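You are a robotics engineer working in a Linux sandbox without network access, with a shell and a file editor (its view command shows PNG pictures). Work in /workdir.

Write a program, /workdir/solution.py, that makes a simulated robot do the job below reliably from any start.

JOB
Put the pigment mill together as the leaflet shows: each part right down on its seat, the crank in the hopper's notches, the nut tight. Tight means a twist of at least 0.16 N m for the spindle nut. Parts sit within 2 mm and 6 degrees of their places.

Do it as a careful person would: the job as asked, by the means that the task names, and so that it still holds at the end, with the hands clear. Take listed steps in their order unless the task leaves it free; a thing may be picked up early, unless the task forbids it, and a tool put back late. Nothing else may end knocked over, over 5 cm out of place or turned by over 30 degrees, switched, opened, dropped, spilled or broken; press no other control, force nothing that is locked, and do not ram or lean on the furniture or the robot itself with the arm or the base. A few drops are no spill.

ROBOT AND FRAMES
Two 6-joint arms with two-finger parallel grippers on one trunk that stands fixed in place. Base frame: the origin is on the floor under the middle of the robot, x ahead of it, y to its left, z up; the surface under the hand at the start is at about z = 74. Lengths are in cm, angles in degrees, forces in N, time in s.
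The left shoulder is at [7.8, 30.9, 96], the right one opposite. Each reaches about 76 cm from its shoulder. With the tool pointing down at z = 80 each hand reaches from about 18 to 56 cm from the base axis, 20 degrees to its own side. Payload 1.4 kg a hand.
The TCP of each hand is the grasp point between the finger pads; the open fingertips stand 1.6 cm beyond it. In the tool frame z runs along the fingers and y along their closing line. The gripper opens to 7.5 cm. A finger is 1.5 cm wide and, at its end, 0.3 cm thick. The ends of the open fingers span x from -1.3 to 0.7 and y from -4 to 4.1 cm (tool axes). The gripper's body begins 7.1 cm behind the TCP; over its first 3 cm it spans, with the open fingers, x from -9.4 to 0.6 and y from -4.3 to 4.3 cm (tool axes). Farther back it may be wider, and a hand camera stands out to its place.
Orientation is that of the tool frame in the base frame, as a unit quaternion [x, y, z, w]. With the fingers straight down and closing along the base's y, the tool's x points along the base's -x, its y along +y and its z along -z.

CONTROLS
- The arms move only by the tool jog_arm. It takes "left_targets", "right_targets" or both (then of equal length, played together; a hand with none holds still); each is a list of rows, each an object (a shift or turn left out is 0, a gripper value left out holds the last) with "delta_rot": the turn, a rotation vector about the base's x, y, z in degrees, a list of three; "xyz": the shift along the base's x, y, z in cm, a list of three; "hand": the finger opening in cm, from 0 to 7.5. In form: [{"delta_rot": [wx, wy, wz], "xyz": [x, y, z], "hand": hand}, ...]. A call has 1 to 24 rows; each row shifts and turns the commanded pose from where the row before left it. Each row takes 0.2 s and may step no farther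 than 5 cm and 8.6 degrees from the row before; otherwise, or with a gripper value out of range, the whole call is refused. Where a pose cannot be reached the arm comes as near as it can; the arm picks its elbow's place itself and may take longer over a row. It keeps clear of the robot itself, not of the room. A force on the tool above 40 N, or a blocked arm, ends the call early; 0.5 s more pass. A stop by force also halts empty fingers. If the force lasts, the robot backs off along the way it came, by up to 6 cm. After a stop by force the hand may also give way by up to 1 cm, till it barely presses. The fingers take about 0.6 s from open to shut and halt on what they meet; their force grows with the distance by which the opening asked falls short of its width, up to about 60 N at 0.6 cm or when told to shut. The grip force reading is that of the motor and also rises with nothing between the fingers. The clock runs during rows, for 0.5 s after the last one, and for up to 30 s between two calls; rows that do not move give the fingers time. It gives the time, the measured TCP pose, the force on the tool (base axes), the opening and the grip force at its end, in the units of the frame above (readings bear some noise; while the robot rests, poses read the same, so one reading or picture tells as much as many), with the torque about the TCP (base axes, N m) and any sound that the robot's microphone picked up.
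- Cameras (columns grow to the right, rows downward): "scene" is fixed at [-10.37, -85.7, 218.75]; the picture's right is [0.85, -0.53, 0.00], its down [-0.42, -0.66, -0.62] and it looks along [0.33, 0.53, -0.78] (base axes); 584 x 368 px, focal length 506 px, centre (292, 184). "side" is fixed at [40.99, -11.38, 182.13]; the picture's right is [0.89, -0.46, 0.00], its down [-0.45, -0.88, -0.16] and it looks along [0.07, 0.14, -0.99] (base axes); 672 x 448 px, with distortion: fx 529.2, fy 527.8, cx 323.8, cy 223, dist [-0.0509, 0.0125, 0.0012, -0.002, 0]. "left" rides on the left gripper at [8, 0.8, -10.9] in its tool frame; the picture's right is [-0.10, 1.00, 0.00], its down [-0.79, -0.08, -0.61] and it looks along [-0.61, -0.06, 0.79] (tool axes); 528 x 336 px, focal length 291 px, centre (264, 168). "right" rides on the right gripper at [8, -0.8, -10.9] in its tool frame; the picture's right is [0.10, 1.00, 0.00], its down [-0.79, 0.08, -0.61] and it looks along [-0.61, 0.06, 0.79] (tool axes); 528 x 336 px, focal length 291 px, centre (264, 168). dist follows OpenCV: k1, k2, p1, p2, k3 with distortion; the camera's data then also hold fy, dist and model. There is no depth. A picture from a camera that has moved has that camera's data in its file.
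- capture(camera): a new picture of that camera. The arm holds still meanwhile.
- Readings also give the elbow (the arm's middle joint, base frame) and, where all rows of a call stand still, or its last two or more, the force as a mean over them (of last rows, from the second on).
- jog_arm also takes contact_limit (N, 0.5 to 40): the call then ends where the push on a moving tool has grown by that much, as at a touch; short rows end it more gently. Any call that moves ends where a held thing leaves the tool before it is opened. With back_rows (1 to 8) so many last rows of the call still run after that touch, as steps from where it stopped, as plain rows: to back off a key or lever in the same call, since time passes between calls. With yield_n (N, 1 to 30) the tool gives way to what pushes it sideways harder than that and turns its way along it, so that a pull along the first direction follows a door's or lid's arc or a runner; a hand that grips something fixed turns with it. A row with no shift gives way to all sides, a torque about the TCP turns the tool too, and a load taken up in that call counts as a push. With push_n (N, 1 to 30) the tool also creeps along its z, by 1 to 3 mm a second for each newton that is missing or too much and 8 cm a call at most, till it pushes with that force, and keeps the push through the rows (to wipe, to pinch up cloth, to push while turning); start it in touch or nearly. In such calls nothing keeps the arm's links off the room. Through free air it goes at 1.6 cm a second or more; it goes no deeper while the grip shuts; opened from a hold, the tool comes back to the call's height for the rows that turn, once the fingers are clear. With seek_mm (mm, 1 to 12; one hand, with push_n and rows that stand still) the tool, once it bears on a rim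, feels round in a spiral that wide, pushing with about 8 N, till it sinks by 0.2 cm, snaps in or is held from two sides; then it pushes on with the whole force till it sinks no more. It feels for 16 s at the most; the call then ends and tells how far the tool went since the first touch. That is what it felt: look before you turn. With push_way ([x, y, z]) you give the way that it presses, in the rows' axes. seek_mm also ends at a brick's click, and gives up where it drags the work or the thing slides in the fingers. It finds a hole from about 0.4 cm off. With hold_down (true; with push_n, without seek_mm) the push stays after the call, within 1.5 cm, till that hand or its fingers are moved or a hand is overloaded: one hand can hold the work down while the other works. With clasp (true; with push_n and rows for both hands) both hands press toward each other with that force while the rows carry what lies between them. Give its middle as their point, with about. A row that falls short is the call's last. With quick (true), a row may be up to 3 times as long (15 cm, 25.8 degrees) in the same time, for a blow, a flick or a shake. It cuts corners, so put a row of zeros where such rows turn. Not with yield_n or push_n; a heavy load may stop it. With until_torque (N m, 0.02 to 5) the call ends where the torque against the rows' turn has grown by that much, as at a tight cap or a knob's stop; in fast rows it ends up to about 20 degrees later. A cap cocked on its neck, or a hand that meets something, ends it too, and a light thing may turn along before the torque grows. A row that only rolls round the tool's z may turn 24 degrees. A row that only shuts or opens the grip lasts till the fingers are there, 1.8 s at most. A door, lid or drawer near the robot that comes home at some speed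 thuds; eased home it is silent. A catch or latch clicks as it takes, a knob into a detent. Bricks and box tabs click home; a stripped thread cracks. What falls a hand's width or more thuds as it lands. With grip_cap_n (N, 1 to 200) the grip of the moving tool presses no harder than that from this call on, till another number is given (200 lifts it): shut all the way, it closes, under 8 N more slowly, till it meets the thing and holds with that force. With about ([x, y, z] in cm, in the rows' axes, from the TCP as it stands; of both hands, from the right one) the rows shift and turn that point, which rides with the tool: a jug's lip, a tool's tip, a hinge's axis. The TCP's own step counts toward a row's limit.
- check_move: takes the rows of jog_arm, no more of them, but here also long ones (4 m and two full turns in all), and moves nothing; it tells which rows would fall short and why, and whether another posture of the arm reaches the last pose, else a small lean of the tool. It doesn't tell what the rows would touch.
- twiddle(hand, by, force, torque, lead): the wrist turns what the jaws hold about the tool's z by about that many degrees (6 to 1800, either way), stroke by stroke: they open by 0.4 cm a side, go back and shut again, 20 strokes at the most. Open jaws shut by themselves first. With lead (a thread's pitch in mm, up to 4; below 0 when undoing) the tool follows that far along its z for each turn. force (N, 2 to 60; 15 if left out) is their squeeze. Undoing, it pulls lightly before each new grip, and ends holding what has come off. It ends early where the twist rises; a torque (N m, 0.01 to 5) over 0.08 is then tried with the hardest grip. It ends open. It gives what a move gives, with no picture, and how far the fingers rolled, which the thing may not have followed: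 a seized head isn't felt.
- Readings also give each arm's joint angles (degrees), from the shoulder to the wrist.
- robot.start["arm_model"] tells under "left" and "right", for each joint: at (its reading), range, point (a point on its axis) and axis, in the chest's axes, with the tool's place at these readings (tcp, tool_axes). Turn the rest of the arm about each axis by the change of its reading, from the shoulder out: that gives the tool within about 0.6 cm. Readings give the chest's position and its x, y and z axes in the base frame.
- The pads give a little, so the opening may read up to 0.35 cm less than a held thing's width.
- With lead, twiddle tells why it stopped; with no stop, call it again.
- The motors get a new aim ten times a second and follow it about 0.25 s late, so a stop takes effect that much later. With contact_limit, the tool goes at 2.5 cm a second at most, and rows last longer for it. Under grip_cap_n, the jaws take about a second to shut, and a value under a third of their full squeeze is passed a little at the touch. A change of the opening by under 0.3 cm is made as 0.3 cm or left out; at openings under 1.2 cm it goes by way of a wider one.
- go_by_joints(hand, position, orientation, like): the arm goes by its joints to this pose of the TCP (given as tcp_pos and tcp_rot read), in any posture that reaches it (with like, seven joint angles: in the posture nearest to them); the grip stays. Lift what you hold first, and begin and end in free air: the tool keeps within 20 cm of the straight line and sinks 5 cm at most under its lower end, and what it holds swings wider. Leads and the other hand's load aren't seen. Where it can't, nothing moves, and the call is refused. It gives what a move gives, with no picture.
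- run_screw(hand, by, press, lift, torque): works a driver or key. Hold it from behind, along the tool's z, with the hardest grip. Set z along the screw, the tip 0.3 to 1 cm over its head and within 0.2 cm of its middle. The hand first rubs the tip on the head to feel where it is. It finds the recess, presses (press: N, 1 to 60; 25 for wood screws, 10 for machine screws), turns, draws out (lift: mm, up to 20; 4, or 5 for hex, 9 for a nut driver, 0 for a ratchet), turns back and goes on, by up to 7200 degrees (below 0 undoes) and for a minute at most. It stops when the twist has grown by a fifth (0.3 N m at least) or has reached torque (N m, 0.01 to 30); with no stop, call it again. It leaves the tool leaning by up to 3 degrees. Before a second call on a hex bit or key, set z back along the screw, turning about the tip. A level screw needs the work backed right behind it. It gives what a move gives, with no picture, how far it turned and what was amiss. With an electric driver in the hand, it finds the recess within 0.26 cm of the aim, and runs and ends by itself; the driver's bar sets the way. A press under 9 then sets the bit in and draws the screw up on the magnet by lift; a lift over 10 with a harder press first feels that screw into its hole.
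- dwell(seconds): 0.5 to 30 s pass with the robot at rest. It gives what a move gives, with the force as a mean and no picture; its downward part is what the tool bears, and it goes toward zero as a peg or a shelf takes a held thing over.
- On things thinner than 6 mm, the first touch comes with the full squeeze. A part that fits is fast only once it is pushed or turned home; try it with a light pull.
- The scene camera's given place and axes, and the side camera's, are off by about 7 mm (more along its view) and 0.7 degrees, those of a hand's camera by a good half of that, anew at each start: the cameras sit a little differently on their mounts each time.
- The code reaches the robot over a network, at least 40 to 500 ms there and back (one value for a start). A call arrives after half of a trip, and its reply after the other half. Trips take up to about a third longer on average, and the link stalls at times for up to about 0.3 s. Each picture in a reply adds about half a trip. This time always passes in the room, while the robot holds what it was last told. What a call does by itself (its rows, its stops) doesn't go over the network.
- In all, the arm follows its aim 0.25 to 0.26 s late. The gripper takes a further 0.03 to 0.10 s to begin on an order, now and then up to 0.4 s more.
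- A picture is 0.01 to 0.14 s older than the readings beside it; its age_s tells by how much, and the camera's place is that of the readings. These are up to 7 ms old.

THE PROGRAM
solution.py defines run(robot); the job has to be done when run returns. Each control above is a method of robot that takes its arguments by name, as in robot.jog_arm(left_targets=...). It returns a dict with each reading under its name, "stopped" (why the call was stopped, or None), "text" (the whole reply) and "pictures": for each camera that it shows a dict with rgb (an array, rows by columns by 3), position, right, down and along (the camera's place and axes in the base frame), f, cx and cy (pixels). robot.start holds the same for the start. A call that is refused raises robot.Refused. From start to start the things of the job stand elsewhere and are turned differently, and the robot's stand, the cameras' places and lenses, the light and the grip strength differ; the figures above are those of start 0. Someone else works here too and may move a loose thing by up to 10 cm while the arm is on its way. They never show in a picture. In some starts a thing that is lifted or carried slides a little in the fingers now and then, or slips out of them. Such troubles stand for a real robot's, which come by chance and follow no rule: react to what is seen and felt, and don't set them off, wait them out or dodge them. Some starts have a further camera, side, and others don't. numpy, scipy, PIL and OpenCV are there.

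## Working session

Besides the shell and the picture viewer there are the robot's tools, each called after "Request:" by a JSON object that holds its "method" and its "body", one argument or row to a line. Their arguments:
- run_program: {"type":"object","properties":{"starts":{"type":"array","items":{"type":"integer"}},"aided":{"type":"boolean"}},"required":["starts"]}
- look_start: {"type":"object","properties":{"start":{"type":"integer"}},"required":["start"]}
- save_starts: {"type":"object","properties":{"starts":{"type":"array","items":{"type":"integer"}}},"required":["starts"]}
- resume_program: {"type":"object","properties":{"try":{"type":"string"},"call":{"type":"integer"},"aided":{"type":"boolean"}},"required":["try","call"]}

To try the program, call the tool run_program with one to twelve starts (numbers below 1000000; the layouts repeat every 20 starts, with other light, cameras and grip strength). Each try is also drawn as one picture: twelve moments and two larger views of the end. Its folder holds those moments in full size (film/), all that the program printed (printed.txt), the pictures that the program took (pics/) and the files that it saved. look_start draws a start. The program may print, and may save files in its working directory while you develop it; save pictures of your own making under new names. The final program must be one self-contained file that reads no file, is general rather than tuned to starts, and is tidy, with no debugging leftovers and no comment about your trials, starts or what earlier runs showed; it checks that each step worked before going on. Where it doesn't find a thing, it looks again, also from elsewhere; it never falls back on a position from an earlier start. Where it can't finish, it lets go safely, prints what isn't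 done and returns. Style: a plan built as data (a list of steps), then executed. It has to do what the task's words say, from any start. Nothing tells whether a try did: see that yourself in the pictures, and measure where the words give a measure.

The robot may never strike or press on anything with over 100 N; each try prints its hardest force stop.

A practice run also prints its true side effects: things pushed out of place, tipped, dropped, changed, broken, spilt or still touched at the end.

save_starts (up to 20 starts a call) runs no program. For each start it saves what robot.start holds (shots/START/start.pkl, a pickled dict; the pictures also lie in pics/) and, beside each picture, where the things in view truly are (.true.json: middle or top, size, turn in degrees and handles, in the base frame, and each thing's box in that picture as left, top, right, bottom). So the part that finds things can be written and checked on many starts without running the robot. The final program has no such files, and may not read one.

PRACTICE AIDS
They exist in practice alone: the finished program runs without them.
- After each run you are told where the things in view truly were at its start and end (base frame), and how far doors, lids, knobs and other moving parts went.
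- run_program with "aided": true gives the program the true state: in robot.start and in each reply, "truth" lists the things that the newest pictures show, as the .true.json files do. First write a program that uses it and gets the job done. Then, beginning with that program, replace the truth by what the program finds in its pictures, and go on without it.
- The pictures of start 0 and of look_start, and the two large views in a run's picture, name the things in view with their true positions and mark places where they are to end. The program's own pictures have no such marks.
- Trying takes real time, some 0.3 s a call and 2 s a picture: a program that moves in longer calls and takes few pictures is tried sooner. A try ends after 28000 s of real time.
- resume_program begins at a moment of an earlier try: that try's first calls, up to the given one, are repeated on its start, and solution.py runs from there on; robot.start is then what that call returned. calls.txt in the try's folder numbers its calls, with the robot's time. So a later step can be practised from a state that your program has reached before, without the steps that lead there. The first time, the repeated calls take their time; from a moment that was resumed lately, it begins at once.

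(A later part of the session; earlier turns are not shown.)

```bash
cd /workdir/dev; cat src/f_job.py src/g_plan.py
```

```text
# ---------------------------------------------------------------- the job

@dataclass(frozen=True)
class Fitting:
    """How a part is gripped and where it goes."""
    model: Model
    on: Model                      # the part that it turns with
    seat: float                    # height of its seat above the mill's underside
    key: float                     # how far above the seat its key begins to engage
    aim: float                     # how well its hole has to be centred over the spindle
    handle: tuple                  # where the fingertips go
    width: float
    squeeze: float


FITTINGS = {fitting.model: fitting for fitting in (
    Fitting(BEDSTONE, MILL, 4.62, 1.2, 0.3, (0, 0, 0.4), 5.5, 60),
    Fitting(RUNNER, MILL, 6.62, 0, 0.12, (0, 0, 0.4), 5.5, 60),
    Fitting(HOPPER, RUNNER, 8.79, 0.8, 0.3, (0, 0, 1.0), 5.5, 30),
    Fitting(CRANK, HOPPER, 11.64, 0.6, 0.12, (6.52, 0, 1.05), 1.6, 60),
    Fitting(NUT, MILL, 12.5, 0, 0.12, (0, 0, 0.5), 3.05, 40))}

TIP = np.array([0.45, 0, 1.5])                  # the lowest corner of the leaning fingers (tool frame)
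SPINDLE_TIP, THREAD_TOP, PITCH = 14.12, 13.22, 0.125
TIGHT = 0.32                                    # N m, with a margin over the 0.16 asked for

SLID = (0.4, 0.4, 0.4, 7, 7, 3)                 # how far off a part may be that is loose or held,
YIELDED = (0.35, 0.35, 0.35, 1.2, 1.2, 1.2)     # that is seen from an arm under load,
HUNG = (0.02, 0.02, 0.6, 0.3, 0.3, 3)           # or that has caught on the spindle


class Job:
    def __init__(self, robot):
        self.world = World(robot.start)
        self.hands = [Hand(robot, self.world, arm) for arm in self.world.arms]
        self.mill = self.part(MILL)
        self.crank_yaw = self.source = self.worker = None
        for arm in self.world.arms:
            self.world.track(arm, arm.camera, Picture(robot.start["pictures"][arm.name]))

    def part(self, model):
        return self.world.parts[model.name]

    def other(self, hand):
        return self.hands[hand is self.hands[0]]

    def safe_height(self):
        return self.world.board.pose()[2, 3] + 19

    def on_mill(self, part):
        """The part's pose relative to the mill base."""
        return inv(self.mill.pose()) @ part.pose()

    def height(self, part):
        return self.on_mill(part)[2, 3]

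    def is_mounted(self, part):
        return part in self.world.stacked(self.mill)

    # ------------------------------------------------------------ looking

    def look(self, hand, loose=None, turned=None, wanted=()):
        """Takes a picture and updates all that it shows. Tells for each known part whether it was seen in its place.

        The loose part may have shifted, the turned one may have any yaw, and the wanted ones are searched for.
        """
        world, camera, picture = self.world, hand.arm.camera, hand.picture()
        known = sorted((part for part in world.parts.values() if part.known), key=lambda part: part is loose)
        for part in known:
            world.line_up(part, camera, picture)
        seen = {}
        for part in known:
            if part is turned:
                world.check_yaw(part, camera, picture)
            if part is self.mill:
                slack = YIELDED, hand.arm
            elif part is not loose:
                slack = ()
            elif part.parent is self.other(hand).arm:
                slack = YIELDED, part.parent
            else:
                slack = HUNG if self.is_mounted(part) else SLID, None
            seen[part] = world.track(part, camera, picture, *slack)
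        for part in world.parts.values():
            strayed = seen.get(part) is False and part.parent is world.board and part is not self.mill
            if strayed or (part in wanted and not part.known):
                world.search(part, camera, picture)
        return seen

    def confirm(self, part, turned=None):
        """Both cameras look at the part, the working hand's first. Tells whether either saw it."""
        return any([self.look(hand, part, turned)[part] for hand in (self.worker, self.other(self.worker))])

    def lookouts(self, near=None):
        """Poses to search from, with their hands: first around a point, then all over the table."""
        height = self.world.board.pose()[2, 3] + 21
        if near is not None:
            hand = min(self.hands, key=lambda hand: norm(hand.arm.points[0] - near))
            for back, swing in ((9, 0), (12, 25), (12, -25)):
                heading = hand.bearing(near) + swing
                place = np.r_[near[:2], height] - turn((0, 0, heading)) @ (back, 0, 0)
                yield hand, pose(place, tool_axes(heading, 14))
        for x, y, heading in ((43, 14, -20), (47, 26, 0), (33, 22, -10), (50, 18, 10), (38, 44, 15), (36, 12, -35)):
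            for hand in self.hands:
                yield hand, pose((x, hand.side * y, height), tool_axes(hand.side * heading, 12))

    def find(self, parts, near=None):
        """Looks from one place after another till the parts are known."""
        for hand, lookout in self.lookouts(near):
            if all(part.known for part in parts):
                return
            if hand.reaches(lookout):
                self.make_room(hand, lookout)
                hand.travel(lookout, self.safe_height())
                self.look(hand, wanted=parts)
        missing = [part.name for part in parts if not part.known]
        if missing:
            raise Trouble("cannot find the " + " and the ".join(missing))

    def make_room(self, hand, target):
        other = self.other(hand)
        if norm((other.pose() - target)[:2, 3]) < 20:
            self.park(other)

    def park(self, hand):
        height = self.safe_height()
        hand.travel(pose((36, hand.side * 30, height + 4), tool_axes(0, 15)), height)

    def watch(self, hand):
        """Puts a hand beside the mill, its camera on the spindle."""
        axis = self.mill.pose()[:3, 3]
        for swing, lean in ((28, 40), (20, 40), (28, 48), (10, 45)):
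            heading = hand.bearing(axis) - hand.side * swing
            post = pose(axis + turn((0, 0, heading)) @ (-13, 0, 17.5), tool_axes(heading, lean))
            if hand.reaches(post):
                if norm(between(hand.pose(), post)) > 5:
                    hand.travel(post, self.safe_height())
                    bare = len(self.world.stacked(self.mill)) == 1
                    self.look(hand, turned=self.mill if bare else None)
                return
        raise Trouble(f"the {hand.name} hand cannot get a view of the mill")

    # ------------------------------------------------------------ picking up

    def grasp_pose(self, fitting, heading, lean, T=None):
        T = self.part(fitting.model).pose() if T is None else T
        axes = leaning(T) @ tool_axes(heading, lean)
        return pose(apply(T, fitting.handle) - axes @ TIP, axes)

    def final_yaws(self, fitting):
        """The yaws (base frame) at which the part may sit. The crank is to lie as it does in the kit."""
        if fitting.model is NUT:
            return yaw_of(self.part(NUT).pose()) + np.arange(-90, 91, 10)
        yaw = yaw_of(self.part(fitting.on).pose())
        if fitting.model in (BEDSTONE, RUNNER):
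            return yaw + np.arange(0, 360, 90)
        if fitting.model is HOPPER:
            return yaw + 90 * round(wrap(self.crank_yaw - yaw) / 90) + np.array([0, 180])
        return [yaw + 180 * round(wrap(self.crank_yaw - yaw) / 180)]

    def is_clear(self, tool, opening, but):
        points = apply(tool, hand_points(opening))
        return not any(part.shape.holds(apply(inv(part.pose()), points), 0.6).any()
                       for part in self.world.parts.values() if part.known and part is not but)

    def plan_grasp(self, fitting):
        """The hand, its heading and lean, such that it can both take the part and put it on the mill."""
        part, axis = self.part(fitting.model), self.mill.pose()[:3, 3]
        place, yaw, options = part.pose()[:3, 3], yaw_of(part.pose()), []
        for hand, lean, heading, final in itertools.product(self.hands, (40, 46, 52), yaw + np.arange(0, 360, 6),
                                                            self.final_yaws(fitting)):
            swing, off = wrap(heading - hand.bearing(place)), wrap(heading + final - yaw - hand.bearing(axis))
            cost = (swing ** 2 + 3 * off ** 2 + 0.8 * wrap(final - yaw) ** 2 + 150 * (lean - 40)
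                    + 3000 * (hand.side * (place - axis)[1] < 0))
            if fitting.model is CRANK:      # it cannot roll in fingers that close along its arm
                cost += 300 * abs(wrap(heading - yaw + 90, 180))
            if abs(swing) < 85 and abs(off) < 50:
                options.append((cost, hand, wrap(heading), lean, final))
        for _, hand, heading, lean, final in sorted(options, key=lambda option: option[0]):
            grasp = self.grasp_pose(fitting, heading, lean)
            put = [self.grasp_pose(fitting, heading + final - yaw, lean, upright(axis + (0, 0, z), final))
                   for z in (fitting.seat, SPINDLE_TIP + 2)]
            if (all(self.is_clear(raised(grasp, z), fitting.width + 2, part) for z in (0, 2, 4, 7))
                    and hand.reaches(*put, grasp, raised(grasp, put[1][2, 3] - grasp[2, 3]))):
                return hand, heading, lean, final - yaw
        raise Trouble(f"no way to grip the {part.name}")

    def approach(self, fitting):
        """Brings open fingers around the part, looking on the way. Starts anew if the part has been moved."""
        part = self.part(fitting.model)
        tall = 1.5 * (fitting.model in (CRANK, HOPPER))
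        for _ in range(5):
            if not part.known:
                self.find([part], part.pose()[:3, 3])
            hand, heading, lean, turning = self.plan_grasp(fitting)
            planned = part.pose()
            self.watch(self.other(hand))
            hand.grip(min(Hand.OPEN, fitting.width + 2.5))
            for height, tolerance in ((6.5 + tall, 0.8), (2.0 + tall, 0.25), (0, 0.12)):
                hand.travel(raised(self.grasp_pose(fitting, heading, lean), height), self.safe_height(), tolerance)
                seen = self.look(hand, part, turned=part if height > 6 else None)[part]
                change = between(planned, part.pose())
                if not seen or norm(change[:3]) > 1.5 or norm(change[3:]) > 15:
                    part.known = seen or norm(change[:3]) > 1.5
                    hand.move(raised(hand.pose(), 7 + tall - height))
                    break
            else:
                hand.move(self.grasp_pose(fitting, heading, lean), 0.12, TIP, pace=1)
                return hand, turning
        raise Trouble(f"the {part.name} does not stay where it is seen")

    def take(self, hand, fitting):
        hand.grip(0, fitting.squeeze)
        self.part(fitting.model).hand_over(hand.arm, (0.15, 0.15, 0.1, 2, 2, 1.5))
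        self.check_grip(hand, fitting)

    def holds(self, hand, fitting):
        return abs(hand.arm.opening - fitting.width) < 0.55

    def check_grip(self, hand, fitting):
        if not self.holds(hand, fitting):
            raise Trouble(f"the {fitting.model.name} is not in the {hand.name} hand")

    # ------------------------------------------------------------ putting on the spindle

    def observe(self, hand, fitting):
        """Both cameras look at the held part."""
        part = self.part(fitting.model)
        self.check_grip(hand, fitting)
        part.loosen((0.03, 0.03, 0.03, 0.5, 0.5, 0.3))
        if not self.confirm(part):
            raise Trouble(f"lost sight of the {part.name}")

    def bring(self, hand, part, height, yaw, tolerance, tries=10):
        """Brings the held part upright onto the spindle's axis, at a height and yaw relative to the mill."""
        hand.move(self.mill.pose() @ upright((0, 0, height), yaw) @ inv(part.local), tolerance, part.local[:3, 3],
                  tries=tries)

    def sink(self, hand, part, height, stride, push=0.5):
        """Lowers the held part to a height, or till it bears. Returns how far the hand is behind its command."""
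        behind, free = 0.0, None
        while behind < push and self.height(part) - behind > height + 0.1:
            before = self.height(part)
            drop = min(stride if behind < 0.3 else 0.25, before - behind - height)
            hand.step_to(raised(hand.pose(), -drop), pace=0.5)
            behind = max(0.0, behind + drop - (before - self.height(part)) - 0.04)
            if behind < 0.05 or free is None:
                free = min(hand.arm.force[2], np.inf if free is None else free + 1)
            elif behind > 0.12 and hand.arm.force[2] - free > 16 * push - 2:
                break
        return behind

    def thread_on(self, hand, fitting, yaw):
        """Gets the part's hole over the spindle's tip."""
        part = self.part(fitting.model)
        self.bring(hand, part, SPINDLE_TIP + 1.8, yaw, 0.5)
        self.observe(hand, fitting)
        for _ in range(6):
            for _ in range(3):
                self.bring(hand, part, SPINDLE_TIP + 0.4, yaw, 0.07)
                self.observe(hand, fitting)
                if norm(self.on_mill(part)[:2, 3]) < fitting.aim:
                    break
            for height in (0.05, -0.3):
                self.bring(hand, part, SPINDLE_TIP + height, yaw, 0.0, tries=1)
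            behind = self.sink(hand, part, SPINDLE_TIP - 1.0, 0.35)
            self.observe(hand, fitting)
            if self.height(part) < SPINDLE_TIP - 0.35 and norm(self.on_mill(part)[:2, 3]) < 0.7:
                return
            hand.step_to(raised(hand.pose(), behind + 0.8), pace=0.5)
        raise Trouble(f"the {part.name} does not go onto the spindle")

    def settle(self, hand, fitting, yaw):
        """Lowers the part along the spindle and onto its seat, feeling for its key."""
        part = self.part(fitting.model)
        for offset in (0, 0, 3, -3, 6, -6, 0, 10, -10):
            ready = fitting.seat + fitting.key + 0.35
            behind = self.sink(hand, part, ready, 1.5, push=0.8)
            if self.height(part) < ready + 0.5:
                self.observe(hand, fitting)
                if fitting.key:
                    self.bring(hand, part, ready - 0.1, yaw + offset, 0.08, tries=4)
                behind = self.sink(hand, part, fitting.seat - 1.0, 0.35)
            hand.arm.forget_play(0.6)
            self.observe(hand, fitting)
            gap = self.height(part) - fitting.seat
            hand.step_to(raised(hand.pose(), behind - 0.1), pace=0.5)
            if gap < 0.2:
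                return
            self.bring(hand, part, self.height(part) + 0.5, yaw + offset, 0.08, tries=2)
        raise Trouble(f"the {part.name} does not go down to its seat")

    def let_go(self, hand, fitting):
        """Opens the fingers and draws them back."""
        hand.grip(min(Hand.OPEN, fitting.width + 1.4))
        hand.move(hand.pose() @ pose((0, 0, -5.5)), pace=1.2)

    def mount(self, fitting):
        """Notes that the part has been left on the spindle."""
        part, height = self.part(fitting.model), THREAD_TOP if fitting.model is NUT else fitting.seat
        place = self.mill.pose() @ upright((0, 0, height), yaw_of(self.on_mill(part)))
        part.put(self.part(fitting.on), place, (0.02, 0.02, 0.04, 0.1, 0.1, 2))

    def forget(self, part):
        """Notes that the part has got away, and lies somewhere below where it was."""
        place = np.r_[part.pose()[:2, 3], self.world.board.pose()[2, 3]]
        part.put(self.world.board, upright(place, yaw_of(part.pose())), SLID)
        part.known = False

    def is_seated(self, fitting):
        part = self.part(fitting.model)
        return self.is_mounted(part) and abs(self.height(part) - fitting.seat) < 0.2

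    def nearest_yaw(self, fitting, yaw):
        """The final yaw, relative to the mill, that is nearest to a yaw in the base frame."""
        return min(self.final_yaws(fitting), key=lambda final: abs(wrap(final - yaw))) - yaw_of(self.mill.pose())

    def carry(self, fitting):
        """Takes the part and gets it onto the spindle. Returns its yaw on the mill."""
        part = self.part(fitting.model)
        hand, turning = self.approach(fitting)
        self.worker, self.source = hand, part.pose()
        self.take(hand, fitting)
        hand.move(raised(hand.pose(), 3), pace=1)
        self.look(hand, part)
        hand.move(raised(hand.pose(), SPINDLE_TIP + 1.8 - self.height(part)), 1.0, pace=1.8)
        self.check_grip(hand, fitting)
        yaw = self.nearest_yaw(fitting, yaw_of(self.source) + turning)
        self.thread_on(hand, fitting, yaw)
        return yaw

    def is_at(self, hand, fitting):
        return norm(apply(hand.pose(), TIP) - apply(self.part(fitting.model).pose(), fitting.handle)) < 2

    def reach_in(self, hand, fitting, grasp):
        """Brings open fingers around a part that is on the spindle."""
        grasp = inv(self.mill.pose()) @ grasp
        hand.grip(min(Hand.OPEN, fitting.width + 2.2))
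        hand.travel(self.mill.pose() @ grasp @ pose((0, 0, -5)), self.safe_height(), 0.3)
        self.look(hand)
        hand.move(self.mill.pose() @ grasp @ pose((0, 0, -1.5)), 0.3, TIP, pace=1)
        hand.move(self.mill.pose() @ grasp, 0.15, TIP, pace=1)

    def put_back(self, hand, fitting):
        """Returns the held part to where it was taken from, on a slant that lays it flat if it droops."""
        part, clear = self.part(fitting.model), SPINDLE_TIP + 2
        hand.move(raised(hand.pose(), max(0.0, clear - self.height(part))), 0.8, pace=1)
        for back, height in ((1, clear), (1, 8), (0.4, 4), (0, 1.5)):
            hand.move(self.source @ pose((-back * fitting.handle[0], 0, height)) @ inv(part.local), 0.5, pace=1.5)
        self.sink(hand, part, -1.0, 0.35)
        part.hand_over(self.world.board, SLID)
        self.let_go(hand, fitting)

    def recover(self, fitting):
        """After trouble with a part: frees the hand, and makes sure whether the part is on the spindle."""
        part, hand = self.part(fitting.model), self.worker
        if hand and part.parent is hand.arm:
            hand.jog([{}] * 4)
            if self.holds(hand, fitting):
                self.put_back(hand, fitting)
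            elif norm(self.on_mill(part)[:2, 3]) < 1:
                self.mount(fitting)
            else:
                hand.grip(Hand.OPEN)
        if self.is_mounted(part):
            if self.is_at(hand, fitting):
                self.let_go(hand, fitting)
            self.watch(self.other(hand))
            if self.confirm(part, turned=part):
                return
        self.forget(part)

    def persevere(self, fitting, action):
        for attempt in range(7):
            try:
                if attempt:
                    self.recover(fitting)
                return action()
            except Trouble as trouble:
                print(f"Trouble with the {fitting.model.name}: {trouble}.")
        raise Trouble(f"gave up on the {fitting.model.name}")

    # ------------------------------------------------------------ turning the nut

    def nut_pose(self, heading):
        """The tool around the nut, high enough for the fingertips to pass over the crank."""
        return raised(self.grasp_pose(FITTINGS[NUT], heading, 40), 0.35)

    def swing(self, hand, angle, stride, **options):
        """Turns the hand about the spindle, following its thread; below 0 is clockwise, and down."""
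        mill, start = self.mill.pose(), hand.pose()
        angles = np.linspace(0, angle, math.ceil(abs(angle) / stride) + 1)[1:]
        return hand.glide([mill @ upright((0, 0, a * PITCH / 360), a) @ inv(mill) @ start for a in angles], **options)

    def regrip_nut(self, hand, heading, squeeze):
        """Opens the fingers, swings them round to the heading, and takes the nut where the camera sees it."""
        nut, start = self.part(NUT), hand.heading()
        hand.grip(5.2)
        headings = np.linspace(start, heading, math.ceil(abs(heading - start) / 7.5) + 1)
        if hand.glide([raised(self.nut_pose(h), 0.25) for h in headings]):
            raise Trouble(f"the {hand.name} hand was stopped beside the nut")
        nut.loosen((0, 0, 0.03, 0, 0, 0))
        if not self.look(hand, turned=self.part(RUNNER))[nut]:
            raise Trouble("lost sight of the nut")
        hand.move(self.nut_pose(heading), 0.13, TIP, tries=3)
        hand.move(self.nut_pose(heading), 0.4, TIP, tries=2)
        hand.grip(0, squeeze)
        self.check_grip(hand, FITTINGS[NUT])

    def snug(self, hand, idle):
        """Turns the nut in small steps till the twist, less the arm's own friction, says that it is tight."""
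        twists = [0.0]
        while twists[-1] < TIGHT and len(twists) < 26:
            self.swing(hand, -1.5, 2)
            twists.append(hand.arm.torque[2] - idle)
        self.swing(hand, 1.5, 2)
        return np.mean(sorted(twists)[-3:]) > 0.75 * TIGHT

    def run_down(self, gap):
        """Turns the nut stroke by stroke till it is this near to its seat or, with no gap, till it is tight."""
        hand, nut, fitting, idle = self.worker, self.part(NUT), FITTINGS[NUT], [0.08]
        middle = hand.bearing(self.mill.pose()[:3, 3])
        self.park(self.other(hand))
        if not self.is_at(hand, fitting):
            self.reach_in(hand, fitting, self.nut_pose(middle))
        for _ in range(45):
            self.regrip_nut(hand, middle + 34, 20)
            left = self.height(nut) - fitting.seat
            if self.height(nut) > THREAD_TOP - 0.1:
                hand.step_to(raised(hand.pose(), -0.12))
            binds = self.swing(hand, -74, 6.8 if gap else 3.2, until_torque=0.15) or left < -0.06
            if gap and left < (0.2 if binds else gap):
                return self.let_go(hand, fitting)
            if not binds:
                idle.append(hand.arm.torque[2])
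                continue
            self.regrip_nut(hand, middle + 18, 30)
            if not self.is_seated(fitting):
                self.swing(hand, 16, 4)
            elif not gap and self.snug(hand, np.median(idle)):
                return self.let_go(hand, fitting)
        raise Trouble("the nut does not go down")

    # ------------------------------------------------------------ the steps of the plan

    def survey(self):
        self.find(list(self.world.parts.values()))
        self.crank_yaw = yaw_of(self.part(CRANK).pose())

    def stack(self, model):
        fitting, part = FITTINGS[model], self.part(model)

        def attempt():
            if self.is_seated(fitting):
                return
            if self.is_mounted(part):
                self.reach_in(self.worker, fitting, self.grasp_pose(fitting, self.worker.heading(), self.worker.lean()))
                yaw = self.nearest_yaw(fitting, yaw_of(part.pose()))
                self.take(self.worker, fitting)
            else:
                yaw = self.carry(fitting)
            self.settle(self.worker, fitting, yaw)
            self.mount(fitting)
            self.let_go(self.worker, fitting)
            if not (self.confirm(part) and self.is_seated(fitting)):
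                raise Trouble(f"the {part.name} is not on its seat")

        self.persevere(fitting, attempt)

    def screw_nut(self, gap):
        fitting, nut = FITTINGS[NUT], self.part(NUT)

        def attempt():
            if not self.is_mounted(nut):
                self.carry(fitting)
                self.sink(self.worker, nut, THREAD_TOP - 0.35, 0.15, push=0.15)
                self.swing(self.worker, -30, 6)
                self.mount(fitting)
            self.run_down(gap)

        self.persevere(fitting, attempt)

    def straighten_crank(self):
        """Looks at the mill from both sides, and turns the crank by its knob to where the leaflet has it."""
        fitting, crank = FITTINGS[CRANK], self.part(CRANK)
        for _ in range(4):
            for hand in self.hands:
                self.watch(hand)
                self.look(hand, turned=self.part(RUNNER))
            error = wrap(yaw_of(self.mill.pose()) - yaw_of(crank.pose()), 90)
            error += 90 * round(wrap(self.crank_yaw - yaw_of(crank.pose()) - error) / 90)
            if abs(error) < 2.5:
                return
            knob = apply(crank.pose(), fitting.handle)
            hand = min(self.hands, key=lambda hand: norm(hand.arm.points[0] - knob))
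            self.reach_in(hand, fitting, raised(self.grasp_pose(fitting, hand.bearing(knob) - error / 2, 40), 0.6))
            hand.grip(0, 15)
            goal = self.mill.pose() @ upright((0, 0, 0), error) @ inv(self.mill.pose()) @ hand.pose()
            self.swing(hand, error, 3)
            hand.move(goal, 0.12, tries=2)
            self.let_go(hand, fitting)
            play = np.clip(error, -3, 3)
            for part, angle in ((crank, play), (self.part(HOPPER), 0), (self.part(RUNNER), error - play)):
                part.correct(np.array([0, 0, 0, 0, 0, angle]))
                part.loosen((0, 0, 0, 0, 0, 3))
        print(f"The crank is left {error:.0f} degrees from where the leaflet has it.")

    def inspect(self):
        seen = [self.look(hand) for hand in self.hands]
        loose = [model.name for model, fitting in FITTINGS.items()
                 if not (self.is_seated(fitting) and any(view[self.part(model)] for view in seen))]
        if loose:
            raise Trouble("not seen on its seat: " + ", ".join(loose))

    def withdraw(self):
        """Sets down whatever is still held, and takes both hands away."""
        for hand in self.hands:
            try:
                for fitting in FITTINGS.values():
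                    if self.part(fitting.model).parent is hand.arm:
                        self.recover(fitting)
                hand.grip(Hand.OPEN)
                self.park(hand)
            except Trouble as trouble:
                print(f"While withdrawing: {trouble}.")


# ---------------------------------------------------------------- the plan

PLAN = [
    ("find the parts", Job.survey),
    ("seat the bedstone on the square boss", Job.stack, BEDSTONE),
    ("lay the runner stone on the bedstone", Job.stack, RUNNER),
    ("seat the hopper on the runner's square", Job.stack, HOPPER),
    ("lay the crank in the hopper's notches", Job.stack, CRANK),
    ("screw the nut onto the spindle", Job.screw_nut, 0.17),
    ("turn the crank as the leaflet shows it", Job.straighten_crank),
    ("tighten the nut", Job.screw_nut, 0),
    ("check that all parts sit right", Job.inspect),
]


def run(robot):
    job, to_do = Job(robot), list(PLAN)
    try:
        while to_do:
            _, action, *arguments = to_do[0]
            action(job, *arguments)
            to_do.pop(0)
        print("The mill is put together.")
    except (Trouble, robot.Refused) as trouble:
        print(f"Stopped: {trouble}. Not done: {'; '.join(step[0] for step in to_do)}.")
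    job.withdraw()
```

```bash
cd /workdir/dev; cat src/y_debug.py; cat mkd.sh mk.sh mv.py win.py lg.py; ls /workdir; ls /workdir/runs 2>/dev/null | tail -30
```

```text
# ================================================================ development hooks
import pickle, time, sys
np.set_printoptions(suppress=True, precision=2, linewidth=220)
LOG = []
DBG = dict(n=0, calls=0, truth=None, t=0.0, snap=True)


def draw(world, arm, pic, scale=2):
    im = cv2.resize((255 * (pic.rgb / 255) ** .7).astype(np.uint8), None, fx=scale, fy=scale, interpolation=cv2.INTER_CUBIC)
    for t in [arm] + [p for p in world.parts.values() if p.known and not isinstance(p.parent, Part)]:
        T = inv(arm.camera.pose()) @ t.pose()
        E = world.visible_edges(t, arm.camera, pic)(T)
        if len(E) < 2:
            continue
        uv, n, _ = pic.marks(T, E)
        off, w = pic.nearest_edges(uv, n, 1)
        for p, o, ww in zip(uv, off, w):
            cv2.circle(im, tuple(int(x) for x in np.round(((p + .5) * scale - .5) * 16)), int(7 * scale), (0, 255, 0) if ww > .2 and abs(o) < .8 else (255, 0, 0), -1, cv2.LINE_AA, 4)
    return im


class Spy:
    def __init__(self, robot):
        self.robot, self.start, self.Refused = robot, robot.start, robot.Refused

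    def __getattr__(self, name):
        f = getattr(self.robot, name)

        def call(**kw):
            r = f(**kw)
            DBG['calls'] += 1
            DBG['t'] = r.get('time_s', DBG['t'])
            DBG['last'] = r
            LOG.append((name, kw, {k: ({c: {a: b for a, b in d.items() if a != 'rgb'} for c, d in v.items()} if k == 'pictures' else v) for k, v in r.items()}))
            if r.get('truth'):
                DBG['truth'] = r.get('truth')
            if r.get('stopped'):
                say('   STOPPED', r['stopped'][:90])
            for l in r['text'].splitlines():
                if 'sound' in l.lower() or 'heard' in l.lower():
                    say('   SOUND', l)
            return r
        return call


def say(*a):
    with open('dbg.txt', 'a') as f:
        print(f"[{DBG['calls']:4d} {DBG['t']:6.1f}]", *a, file=f)


def print(*a, **k):
    import builtins
    builtins.print(*a, **k)
    if 'file' not in k:
        say('PRINT', *a)


def truth_of(name):
    for t in DBG['truth'] or []:
        if t['name'] == name:
            return f"TRUE {t['centre']} yaw {t['yaw']} tilt {t['tilt']} foot {t['foot_top_z'][0]}"
    return ''


def debug_rel(job, part, hand):
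    T = job.on_mill(part)
    say(f"   {part.name} rel {T[:3, 3]} yaw {yaw_of(part.pose()):.1f} (mill {yaw_of(job.mill.pose()):.1f}) tilt {turn_of(leaning(T))[:2]}",
        truth_of(part.name), 'F', hand.arm.force, 'w', hand.arm.opening)


def after(cls, name):
    def deco(post):
        f = getattr(cls, name)

        def g(self, *a, **k):
            DBG['caller_' + name] = sys._getframe(1).f_code.co_name
            r = f(self, *a, **k)
            post(self, r, *a, **k)
            return r
        setattr(cls, name, g)
    return deco


NOTES = []


@after(Hand, 'picture')
def _(self, r):
    DBG['pic'] = r
    NOTES.clear()


@after(World, 'track')
def _(self, r, thing, *a):
    if r is not None or thing.score:
        NOTES.append(f"{thing.name[:4]} {thing.score:.2f}{'' if r else '!' if r is False else '?'}")


@after(World, 'check_yaw')
def _(self, r, part, *a):
    NOTES.append(f"Y:{part.name[:4]} {yaw_of(part.pose()):.0f}")


@after(World, 'search')
def _(self, r, part, *a):
    NOTES.append(f"S:{part.name[:4]} {part.score:.2f}" + (f"@{part.pose()[:3, 3].round(1)} y{yaw_of(part.pose()):.0f} t{tilt_of(part.pose()):.0f}" if r else ''))


@after(Job, 'look')
def _(job, r, hand, *a, **k):
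    tag = DBG['caller_look'].strip('<>')
    say(DBG['n'], hand.name, tag, ' '.join(NOTES))
    if DBG['snap'] and (tag != 'regrip_nut' or DBG['n'] % 5 == 0):
        cv2.imwrite(f"v{DBG['n']:03d}_{hand.name[0]}_{tag}.jpg", draw(job.world, hand.arm, DBG['pic'])[..., ::-1], [1, 88])
    DBG['n'] += 1


@after(Job, 'snug')
def _(job, r, hand, idle):
    say('SNUG', r, 'idle', idle)


@after(Job, 'observe')
def _(job, r, hand, fitting):
    debug_rel(job, job.part(fitting.model), hand)


@after(Job, 'sink')
def _(job, r, hand, part, *a, **k):
    say('    sink', round(job.height(part), 2), 'behind', round(r, 2), job.on_mill(part)[:2, 3], hand.arm.force)


@after(Job, 'plan_grasp')
def _(job, r, fitting):
    say('PLAN', fitting.model.name, r[0].name, np.array(r[1:]), truth_of(fitting.model.name))


@after(Job, 'swing')
def _(job, r, hand, *a, **k):
    tr = {t['name'][:4]: t['yaw'] for t in DBG['truth'] or [] if t['name'] in ('spindle nut', 'crank', 'mill base')}
    say('    swing hd', round(hand.heading(), 1), 'z', round(job.height(job.part(NUT)), 3), 'F', hand.arm.force, 'T', hand.arm.torque, 'w', hand.arm.opening, DBG['last'][hand.name + '_finger_force'], tr)


def save_state(job, name):
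    w = job.world
    st = dict(doubt=w.doubt, board=w.board.local, crank_yaw=job.crank_yaw, calls=DBG['calls'], lead=[h.lead for h in job.hands],
              arms=[(a.errors, a.camera.local, a.angles) for a in w.arms], worker=job.hands.index(job.worker) if job.worker else None, source=job.source,
              parts={n: (p.local, p.known, w.members.index(p.parent) if p.parent else None) for n, p in w.parts.items()}, start=dict(job.hands[0].robot.start))
    pickle.dump(st, open(f'state_{name}.pkl', 'wb'))
    say('SAVED', name)


def load_state(robot):
    st = pickle.loads(STATE)
    robot.start = st['start']
    job = Job(robot)
    w = job.world
    w.board.local, job.crank_yaw, job.source = st['board'], st['crank_yaw'], st.get('source')
    job.worker = None if st.get('worker') is None else job.hands[st['worker']]
    for a, h, (e, c, q), lead in zip(w.arms, job.hands, st['arms'], st['lead']):
        a.errors, a.camera.local, a.angles, a.cache, h.lead = e, c, q, None, lead
    for n, (T, known, parent) in st['parts'].items():
        p = w.parts[n]
        p.local, p.known, p.parent = T, known, None if parent is None else w.members[parent]
    w.doubt = st['doubt']
    DBG['calls'] = st['calls']
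    job.hands[0].jog([{}])
    return job


def logged(i, step):
    def action(job, *a):
        step[1](job, *a)
        if a and isinstance(a[0], Model):
            debug_rel(job, job.part(a[0]), job.hands[0])
        save_state(job, str(i))
    return (step[0], action) + tuple(step[2:])


PLAN[:] = [logged(i, s) for i, s in enumerate(PLAN)]
plain_run = run


def run(robot):
    try:
        plain_run(Spy(robot))
    finally:
        pickle.dump((dict(robot.start), LOG), open('log.pkl', 'wb'))
#!/bin/bash
# debug build; extra files appended
/workdir/dev/mk.sh a_geom.py b_shapes.py c_vision.py d_world.py e_motion.py f_job.py g_plan.py y_debug.py "$@"
#!/bin/bash
# usage: mk.sh files...  -> solution.py
cd /workdir/dev/src; cat "$@" > /workdir/solution.py; cd /workdir; python3 -m py_compile solution.py && wc -l solution.py
import sys,glob
from PIL import Image
from mont import mont
d=glob.glob(f'/workdir/runs/{sys.argv[1]}*')[0]; idx=[int(i) for i in sys.argv[2].split(',')]
box=[int(x) for x in sys.argv[5].split(',')] if len(sys.argv)>5 else (0,0,1056,560)
fs=[glob.glob(f'{d}/v{i:03d}_*')[0] for i in idx]
mont([Image.open(f).crop(box) for f in fs],'/workdir/z.png',int(sys.argv[3]) if len(sys.argv)>3 else 2,float(sys.argv[4]) if len(sys.argv)>4 else .8,[f.split('/')[-1] for f in fs])
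import sys; sys.path.insert(0,'/workdir/dev')
from lg import *
run,name,a,b=sys.argv[1],sys.argv[2],int(sys.argv[3]),int(sys.argv[4])
st,L=log(run)
full=[n for n in ['bedstone','runner stone','copper hopper','crank','spindle nut','mill base'] if name in n][0]
for i in range(a-1,min(b,len(L))):
    n,kw,r=L[i]; c=tr(r,full)
    if n!='jog_arm': print(i+1,'capture',kw['camera']); continue
    h='left' if 'left_targets' in kw else 'right'
    print(i+1,kind(n,kw),'w',r[h+'_grip_width'],r[h+'_finger_force'],r[h+'_tcp_pos'],'F',r[h+'_wrist_force'],c and (c['centre'],c['yaw'],c['tilt'],c['foot_top_z'][0]),(r.get('stopped') or '')[:0] or ('STOP' if r.get('stopped') else ''))
import sys,pickle,glob,numpy as np
def log(run):
    d=glob.glob(f'/workdir/runs/{run}')[0]
    return pickle.load(open(d+'/log.pkl','rb'))
def tr(r,name):
    for t in r.get('truth') or []:
        if t['name']==name: return t
def kind(n,kw):
    if n!='jog_arm': return n
    rows=kw.get('left_targets') or kw.get('right_targets')
    h='L' if 'left_targets' in kw else 'R'
    if 'hand' in rows[0]: return f"{h} grip {rows[0]['hand']}"
    rot=sum(np.array(r.get('delta_rot',[0,0,0])) for r in rows); x=sum(np.array(r.get('xyz',[0,0,0])) for r in rows)
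    return f"{h} move {np.round(x,2)} rz {rot[2]:.0f}"
if __name__=='__main__':
  for s in sys.argv[2:]:
    st,L=log(f'{sys.argv[1]}_start{s}'); last=None; print('start',s)
    for i,(n,kw,r) in enumerate(L):
        c,nu=tr(r,'crank'),tr(r,'spindle nut')
        if c and nu and nu['foot_top_z'][0]<88.6 and nu['foot_top_z'][0]>87:
            if last is not None and abs(c['yaw']-last)>=3: print('  ',i+1,kind(n,kw),'crank',last,'->',c['yaw'],'tilt',c['tilt'],'nut',nu['foot_top_z'][0],nu['yaw'],r.get('stopped') and 'STOP')
            last=c['yaw']
__pycache__
dev
m_left.png
m_right.png
m_scene.png
m_side.png
pics
runs
shots
solution.py
start0
z.png
z2.png
013_start16
013_start17
013_start18
013_start19
013_start8
013_start9
014_start0
014_start1
014_start10
014_start11
014_start12
014_start13
014_start16
014_start18
014_start19
014_start2
014_start3
014_start9
015_start20
015_start21
015_start22
015_start23
015_start24
015_start25
015_start26
015_start27
015_start28
015_start29
015_start30
015_start31
```

View /workdir/start0/pics/000_scene.png

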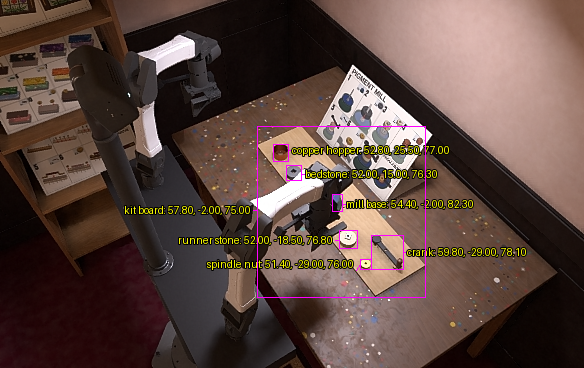

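```bash
cd /workdir/runs; grep -n "PLAN runner" -A70 015_start21/dbg.txt | cut -c1-220 | head -90
```

```text
43:[  86   91.9] PLAN runner stone right [ 51.84  40.   326.35] TRUE [52.0, -18.5, 76.8] yaw -55.0 tilt 0 foot 75.3
44-[  89   96.0] 25 left watch mill 0.59 beds 0.67 runn 0.68 cran 0.53 spin 0.50
45-[  93  100.6] 26 right approach mill 0.71 beds 0.60 copp 0.64 cran 0.60 Y:runn -56 runn 0.73
46-[  97  104.1] 27 right approach mill 0.58 beds 0.51 copp 0.53 cran 0.66 runn 0.72
47-[ 106  111.2] 28 right approach mill 0.67 beds 0.52 cran 0.64 spin 0.41 runn 0.66
48-[ 109  114.7] 29 right carry mill 0.65 beds 0.51 copp 0.65 cran 0.64 runn 0.74
49-[ 112  119.4] 30 right confirm mill 0.74 copp 0.52 runn 0.71
50-[ 113  119.4] 31 left confirm mill 0.58 beds 0.61 cran 0.56 spin 0.49 runn 0.65
51-[ 113  119.4]    runner stone rel [-0.4   0.66 16.02] yaw -88.5 (mill -0.4) tilt [ 0.   -0.05] TRUE [54.2, -1.8, 92.7] yaw -89.0 tilt 0 foot 91.2 F [-5.4 -2.8 -3.1] w 5.41
52-[ 124  128.6] 32 right confirm mill 0.74 beds 0.64 runn 0.73
53-[ 125  128.6] 33 left confirm mill 0.55 beds 0.58 cran 0.53 spin 0.49 runn 0.58
54-[ 125  128.6]    runner stone rel [ 0.14  0.02 14.61] yaw -90.6 (mill -0.3) tilt [ 0.32 -0.26] TRUE [54.7, -2.4, 91.3] yaw -90.0 tilt 1 foot 89.7 F [ 2.1  2.  -0.5] w 5.41
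55-[ 136  137.6] 34 right confirm mill 0.78 beds 0.68 runn 0.68
56-[ 137  137.6] 35 left confirm mill 0.56 beds 0.57 cran 0.53 spin 0.49 runn 0.63
57-[ 137  137.6]    runner stone rel [-0.18  0.07 14.11] yaw -89.7 (mill -0.4) tilt [-0.32 -0.15] TRUE [54.4, -2.3, 90.8] yaw -90.0 tilt 0 foot 89.3 F [ 4.5  3.  -1.6] w 5.41
58-[ 142  141.9] 36 right confirm mill 0.77 beds 0.64 runn 0.71
59-[ 143  141.9] 37 left confirm mill 0.56 beds 0.59 cran 0.55 spin 0.49 runn 0.61
60-[ 143  141.9]    runner stone rel [ 0.04  0.08 14.67] yaw -90.4 (mill -0.4) tilt [-0.15 -0.01] TRUE [54.6, -2.3, 91.3] yaw -90.0 tilt 0 foot 89.8 F [-4.7 -3.7 -3.4] w 5.41
61-[ 146  145.4]     sink 12.97 behind 0.0 [-0.06  0.16] [1.3 1.3 0.6]
62-[ 147  145.4] 38 right confirm mill 0.75 beds 0.66 runn 0.66
63-[ 148  145.4] 39 left confirm mill 0.58 beds 0.62 cran 0.55 spin 0.49 runn 0.63
64-[ 148  145.4]    runner stone rel [-0.01 -0.03 12.86] yaw -90.3 (mill -0.3) tilt [0.47 0.34] TRUE [54.4, -2.1, 89.6] yaw -90.0 tilt 1 foot 88.1 F [1.3 1.3 0.6] w 5.41
65-[ 152  151.3]     sink 6.8 behind 0.0 [ 0.02 -0.  ] [ 0.4 -0.2  1.4]
66-[ 153  151.3] 40 right confirm mill 0.66 beds 0.53 runn 0.65
67-[ 154  151.3] 41 left confirm mill 0.52 beds 0.47 spin 0.45 runn 0.54
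68-[ 154  151.3]    runner stone rel [ 0.03 -0.02  6.87] yaw -90.5 (mill -0.4) tilt [0.37 0.57] TRUE [54.4, -2.1, 83.7] yaw -90.0 tilt 1 foot 82.1 F [ 0.4 -0.2  1.4] w 5.41
69-[ 158  155.6]     sink 6.23 behind 0.56 [ 0.14 -0.03] [-10.2  -2.7  16.4]
70-[ 159  155.6] 42 right confirm mill 0.66 beds 0.54 runn 0.60
71-[ 160  155.6] 43 left confirm mill 0.54 beds 0.46 spin 0.47 runn 0.72
72-[ 160  155.6]    runner stone rel [-0.12  0.35  6.84] yaw -89.8 (mill -0.5) tilt [0.37 0.31] TRUE [54.5, -2.0, 83.4] yaw -89.0 tilt 0 foot 81.9 F [-10.2  -2.7  16.4] w 5.41
73-[ 164  160.1]     sink 7.09 behind 0.08 [-0.01  0.19] [-2.7  3.6  7.4]
74-[ 165  160.1] 44 right confirm mill 0.66 beds 0.53 runn 0.62
75-[ 166  160.1] 45 left confirm mill 0.52 beds 0.47 spin 0.48 runn 0.70
76-[ 166  160.1]    runner stone rel [-0.14  0.38  6.87] yaw -90.2 (mill -0.5) tilt [0.77 0.33] TRUE [54.5, -2.0, 83.4] yaw -90.0 tilt 0 foot 81.9 F [-2.7  3.6  7.4] w 5.41
77-[ 169  163.5]     sink 6.56 behind 0.53 [-0.14  0.33] [-9.8  0.1 18.9]
78-[ 170  163.5] 46 right confirm mill 0.68 beds 0.58 runn 0.65
79-[ 171  163.5] 47 left confirm mill 0.51 beds 0.45 spin 0.47 runn 0.72
80-[ 171  163.5]    runner stone rel [-0.1   0.38  6.84] yaw -90.2 (mill -0.5) tilt [0.62 0.21] TRUE [54.5, -2.0, 83.4] yaw -90.0 tilt 0 foot 81.9 F [-9.8  0.1 18.9] w 5.41
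81-[ 175  167.9]     sink 7.08 behind 0.07 [-0.04  0.22] [-3.4  5.1  5.8]
82-[ 176  167.9] 48 right confirm mill 0.65 beds 0.44 runn 0.60
83-[ 177  167.9] 49 left confirm mill 0.54 beds 0.46 spin 0.48 runn 0.71
84-[ 177  167.9]    runner stone rel [-0.14  0.32  6.85] yaw -90.2 (mill -0.5) tilt [0.62 0.51] TRUE [54.5, -2.1, 83.4] yaw -90.0 tilt 0 foot 81.9 F [-3.4  5.1  5.8] w 5.41
85-[ 180  171.3]     sink 6.58 behind 0.55 [-0.12  0.31] [-9.   0.5 18.1]
86-[ 181  171.3] 50 right confirm mill 0.66 beds 0.46 runn 0.62
87-[ 182  171.3] 51 left confirm mill 0.53 beds 0.52 spin 0.46 runn 0.70
88-[ 182  171.3]    runner stone rel [-0.17  0.35  6.86] yaw -89.9 (mill -0.5) tilt [0.43 0.36] TRUE [54.6, -2.1, 83.4] yaw -89.0 tilt 0 foot 81.9 F [-9.   0.5 18.1] w 5.41
89-[ 186  175.7]     sink 7.06 behind 0.05 [-0.11  0.17] [-2.5  5.   2.5]
90-[ 187  175.7] 52 right confirm mill 0.65 beds 0.48 runn 0.61
91-[ 188  175.7] 53 left confirm mill 0.53 beds 0.52 spin 0.46 runn 0.70
92-[ 188  175.7]    runner stone rel [-0.2   0.25  6.87] yaw -87.0 (mill -0.5) tilt [0.55 0.67] TRUE [54.5, -2.1, 83.4] yaw -86.0 tilt 0 foot 81.9 F [-2.5  5.   2.5] w 5.41
93-[ 191  179.1]     sink 6.55 behind 0.52 [-0.17  0.18] [-10.7   3.6  18. ]
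94-[ 192  179.1] 54 right confirm mill 0.65 beds 0.46 runn 0.59
95-[ 193  179.1] 55 left confirm mill 0.53 beds 0.54 spin 0.49 runn 0.70
96-[ 193  179.1]    runner stone rel [-0.18  0.39  6.87] yaw -86.4 (mill -0.5) tilt [0.78 0.5 ] TRUE [54.6, -2.1, 83.4] yaw -86.0 tilt 0 foot 81.9 F [-10.7   3.6  18. ] w 5.41
97-[ 197  183.8]     sink 6.98 behind 0.0 [-0.13  0.22] [-5.   3.7  5.9]
98-[ 198  183.8] 56 right confirm mill 0.64 beds 0.41 runn 0.63
99-[ 199  183.8] 57 left confirm mill 0.54 beds 0.56 spin 0.48 runn 0.69
100-[ 199  183.8]    runner stone rel [-0.17  0.26  6.88] yaw -93.7 (mill -0.5) tilt [0.1  1.09] TRUE [54.6, -2.1, 83.4] yaw -93.0 tilt 1 foot 81.9 F [-5.   3.7  5.9] w 5.39
101-[ 201  186.3]     sink 6.66 behind 0.4 [-0.11  0.17] [-9.5  3.4 17.2]
102-[ 202  186.3] 58 right confirm mill 0.66 beds 0.43 runn 0.64
103-[ 203  186.3] 59 left confirm mill 0.53 beds 0.46 spin 0.48 runn 0.66
104-[ 203  186.3]    runner stone rel [-0.09  0.28  6.82] yaw -93.8 (mill -0.5) tilt [0.49 0.27] TRUE [54.6, -2.1, 83.4] yaw -93.0 tilt 0 foot 81.9 F [-9.5  3.4 17.2] w 5.39
105-[ 208  192.3] 60 right confirm mill 0.63 beds 0.51 runn 0.70
106-[ 209  192.3] 61 left confirm mill 0.56 beds 0.46 cran 0.24? spin 0.43 runn 0.69
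107-[ 209  192.3]    runner stone rel [ 0.01 -0.02  6.64] yaw -100.3 (mill -1.0) tilt [-0.03 -0.02] TRUE [54.6, -2.1, 83.4] yaw -20.0 tilt 0 foot 81.9 F [ 0.  -0.1 -0.5] w 6.95
108-[ 209  192.3] SAVED 2
109-[ 209  192.3] PLAN copper hopper left [ 23.4   40.   -69.68] TRUE [52.8, 25.5, 77.0] yaw -30.0 tilt 0 foot 75.3
110-[ 212  197.0] 62 right watch mill 0.67 beds 0.50 runn 0.67 copp 0.72
111-[ 216  203.7] 63 left approach Y:copp -31 copp 0.54
112-[ 218  205.9] 64 left approach copp 0.56
113-[ 223  209.7] 65 left approach copp 0.61
```

```bash
cd /workdir/runs; grep -n "PLAN runner" -A60 015_start25/dbg.txt | cut -c1-220 | head -70
```

```text
35:[  64   98.7] PLAN runner stone right [ 51.79  40.   326.11] TRUE [52.0, -18.5, 76.8] yaw -55.0 tilt 0 foot 75.3
36-[  67  104.7] 21 left watch mill 0.70 beds 0.75 runn 0.72 cran 0.56 spin 0.53
37-[  71  110.8] 22 right approach mill 0.71 beds 0.65 copp 0.60 cran 0.66 Y:runn -56 runn 0.74
38-[  74  114.5] 23 right approach mill 0.55 beds 0.41 copp 0.43 cran 0.58 runn 0.71
39-[  76  116.7] 24 right approach mill 0.60 beds 0.49 cran 0.62 spin 0.25? runn 0.66
40-[  83  125.7] 25 right carry mill 0.57 beds 0.48 copp 0.67 cran 0.69 runn 0.66
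41-[  87  132.6] 26 right confirm mill 0.73 beds 0.53 runn 0.64
42-[  88  132.6] 27 left confirm mill 0.67 beds 0.65 cran 0.52 spin 0.51 runn 0.62
43-[  88  132.6]    runner stone rel [-0.63  0.39 15.62] yaw -90.3 (mill -0.1) tilt [-0.05  0.75] TRUE [53.8, -1.7, 92.4] yaw -91.0 tilt 0 foot 90.8 F [-5.5 -3.3 -2.8] w 5.37
44-[  99  146.1] 28 right confirm mill 0.76 beds 0.65 runn 0.65
45-[ 100  146.1] 29 left confirm mill 0.66 beds 0.66 cran 0.54 spin 0.53 runn 0.68
46-[ 100  146.1]    runner stone rel [-0.48  0.05 14.12] yaw -89.6 (mill -0.1) tilt [-0.37  0.13] TRUE [54.0, -2.2, 90.8] yaw -90.0 tilt 0 foot 89.3 F [1.9 0.9 0.2] w 5.37
47-[ 111  159.6] 30 right confirm mill 0.76 beds 0.58 runn 0.66
48-[ 112  159.6] 31 left confirm mill 0.65 beds 0.67 cran 0.51 spin 0.52 runn 0.73
49-[ 112  159.6]    runner stone rel [-0.14  0.03 14.16] yaw -90.4 (mill -0.2) tilt [ 0.07 -0.21] TRUE [54.4, -2.2, 90.9] yaw -90.0 tilt 0 foot 89.4 F [-2.7 -1.  -2.4] w 5.37
50-[ 119  168.2] 32 right confirm mill 0.76 beds 0.62 runn 0.64
51-[ 120  168.2] 33 left confirm mill 0.66 beds 0.68 cran 0.52 spin 0.49 runn 0.64
52-[ 120  168.2]    runner stone rel [-0.12  0.09 14.51] yaw -90.3 (mill -0.2) tilt [0.18 0.27] TRUE [54.4, -2.3, 91.2] yaw -90.0 tilt 1 foot 89.7 F [-0.2 -0.7 -1.4] w 5.37
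53-[ 125  175.6]     sink 13.18 behind 0.02 [-0.01  0.19] [0.8 0.2 1.6]
54-[ 126  175.6] 34 right confirm mill 0.80 beds 0.68 runn 0.61
55-[ 127  175.6] 35 left confirm mill 0.66 beds 0.66 cran 0.50 spin 0.49 runn 0.66
56-[ 127  175.6]    runner stone rel [ 0.07  0.03 13.17] yaw -89.8 (mill -0.2) tilt [-0.16  0.17] TRUE [54.5, -2.0, 89.9] yaw -89.0 tilt 0 foot 88.4 F [0.8 0.2 1.6] w 5.37
57-[ 131  183.7]     sink 6.69 behind 0.0 [ 0.1 -0.1] [-0.7  0.   1.3]
58-[ 132  183.7] 36 right confirm mill 0.65 beds 0.41 runn 0.55
59-[ 133  183.7] 37 left confirm mill 0.59 beds 0.48 spin 0.52 runn 0.70
60-[ 133  183.7]    runner stone rel [-0.12  0.32  6.84] yaw -89.2 (mill -0.2) tilt [-0.08 -0.08] TRUE [54.5, -2.0, 83.4] yaw -89.0 tilt 0 foot 81.9 F [-0.7  0.   1.3] w 5.37
61-[ 136  189.3]     sink 6.54 behind 0.54 [-0.13  0.33] [-8.2 -2.5 18.8]
62-[ 137  189.3] 38 right confirm mill 0.63 beds 0.42 runn 0.58
63-[ 138  189.3] 39 left confirm mill 0.63 beds 0.50 spin 0.53 runn 0.72
64-[ 138  189.3]    runner stone rel [-0.11  0.38  6.89] yaw -89.3 (mill -0.2) tilt [ 0.26 -0.06] TRUE [54.5, -2.0, 83.4] yaw -89.0 tilt 0 foot 81.9 F [-8.2 -2.5 18.8] w 5.37
65-[ 142  196.1]     sink 7.17 behind 0.16 [0.02 0.26] [-1.5  2.2  5.9]
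66-[ 143  196.1] 40 right confirm mill 0.63 beds 0.40 runn 0.59
67-[ 144  196.1] 41 left confirm mill 0.62 beds 0.47 spin 0.56 runn 0.70
68-[ 144  196.1]    runner stone rel [-0.12  0.35  6.89] yaw -90.1 (mill -0.2) tilt [0.36 0.16] TRUE [54.5, -2.0, 83.4] yaw -90.0 tilt 0 foot 81.9 F [-1.5  2.2  5.9] w 5.37
69-[ 146  200.3]     sink 6.63 behind 0.36 [-0.08  0.3 ] [-7.1  0.3 17.2]
70-[ 147  200.3] 42 right confirm mill 0.63 beds 0.45 runn 0.58
71-[ 148  200.3] 43 left confirm mill 0.58 beds 0.47 spin 0.54 runn 0.69
72-[ 148  200.3]    runner stone rel [-0.07  0.35  6.86] yaw -89.7 (mill -0.3) tilt [0.33 0.04] TRUE [54.5, -2.0, 83.4] yaw -89.0 tilt 0 foot 81.9 F [-7.1  0.3 17.2] w 5.37
73-[ 152  206.8]     sink 7.06 behind 0.05 [-0.    0.17] [0.3 6.3 4.6]
74-[ 153  206.8] 44 right confirm mill 0.64 beds 0.49 runn 0.55
75-[ 154  206.8] 45 left confirm mill 0.61 beds 0.58 spin 0.55 runn 0.67
76-[ 154  206.8]    runner stone rel [-0.07  0.22  6.84] yaw -90.1 (mill -0.3) tilt [ 0.43 -0.09] TRUE [54.5, -2.1, 83.4] yaw -90.0 tilt 0 foot 81.9 F [0.3 6.3 4.6] w 5.37
77-[ 157  212.2]     sink 6.61 behind 0.6 [-0.04  0.17] [-11.6  -0.6  14.2]
78-[ 158  212.2] 46 right confirm mill 0.64 beds 0.44 runn 0.58
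79-[ 159  212.2] 47 left confirm mill 0.58 beds 0.46 spin 0.56 runn 0.77
80-[ 159  212.2]    runner stone rel [-0.01  0.23  6.83] yaw -90.1 (mill -0.3) tilt [ 0.57 -0.33] TRUE [54.6, -2.0, 83.4] yaw -90.0 tilt 1 foot 81.9 F [-11.6  -0.6  14.2] w 5.37
81-[ 163  218.8]     sink 7.19 behind 0.18 [-0.02  0.11] [-2.1  5.5  0. ]
82-[ 164  218.8] 48 right confirm mill 0.66 beds 0.56 runn 0.62
83-[ 165  218.8] 49 left confirm mill 0.59 beds 0.56 spin 0.56 runn 0.71
84-[ 165  218.8]    runner stone rel [-0.1   0.14  7.  ] yaw -86.6 (mill -0.3) tilt [0.44 0.65] TRUE [54.5, -2.1, 83.6] yaw -86.0 tilt 1 foot 82.1 F [-2.1  5.5  0. ] w 5.37
85-[ 169  225.2]     sink 6.56 behind 0.6 [-0.03  0.11] [-6.7  3.  13.5]
86-[ 170  225.2] 50 right confirm mill 0.67 beds 0.45 runn 0.60
87-[ 171  225.2] 51 left confirm mill 0.64 beds 0.49 spin 0.54 runn 0.72
88-[ 171  225.2]    runner stone rel [-0.12  0.33  6.86] yaw -85.6 (mill -0.3) tilt [0.57 0.21] TRUE [54.6, -2.1, 83.4] yaw -85.0 tilt 0 foot 81.9 F [-6.7  3.  13.5] w 5.37
89-[ 175  232.0]     sink 7.02 behind 0.01 [-0.03  0.13] [-7.7  0.4  1.8]
90-[ 176  232.0] 52 right confirm mill 0.66 beds 0.43 runn 0.61
91-[ 177  232.0] 53 left confirm mill 0.64 beds 0.60 spin 0.55 runn 0.68
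92-[ 177  232.0]    runner stone rel [-0.13  0.2   6.86] yaw -93.4 (mill -0.3) tilt [-0.06  0.87] TRUE [54.6, -2.1, 83.4] yaw -93.0 tilt 0 foot 81.9 F [-7.7  0.4  1.8] w 5.37
93-[ 179  236.1]     sink 6.63 behind 0.39 [-0.09  0.18] [-7.5  1.6 13.3]
94-[ 180  236.1] 54 right confirm mill 0.67 beds 0.46 runn 0.55
95-[ 181  236.1] 55 left confirm mill 0.61 beds 0.53 spin 0.55 runn 0.70
```

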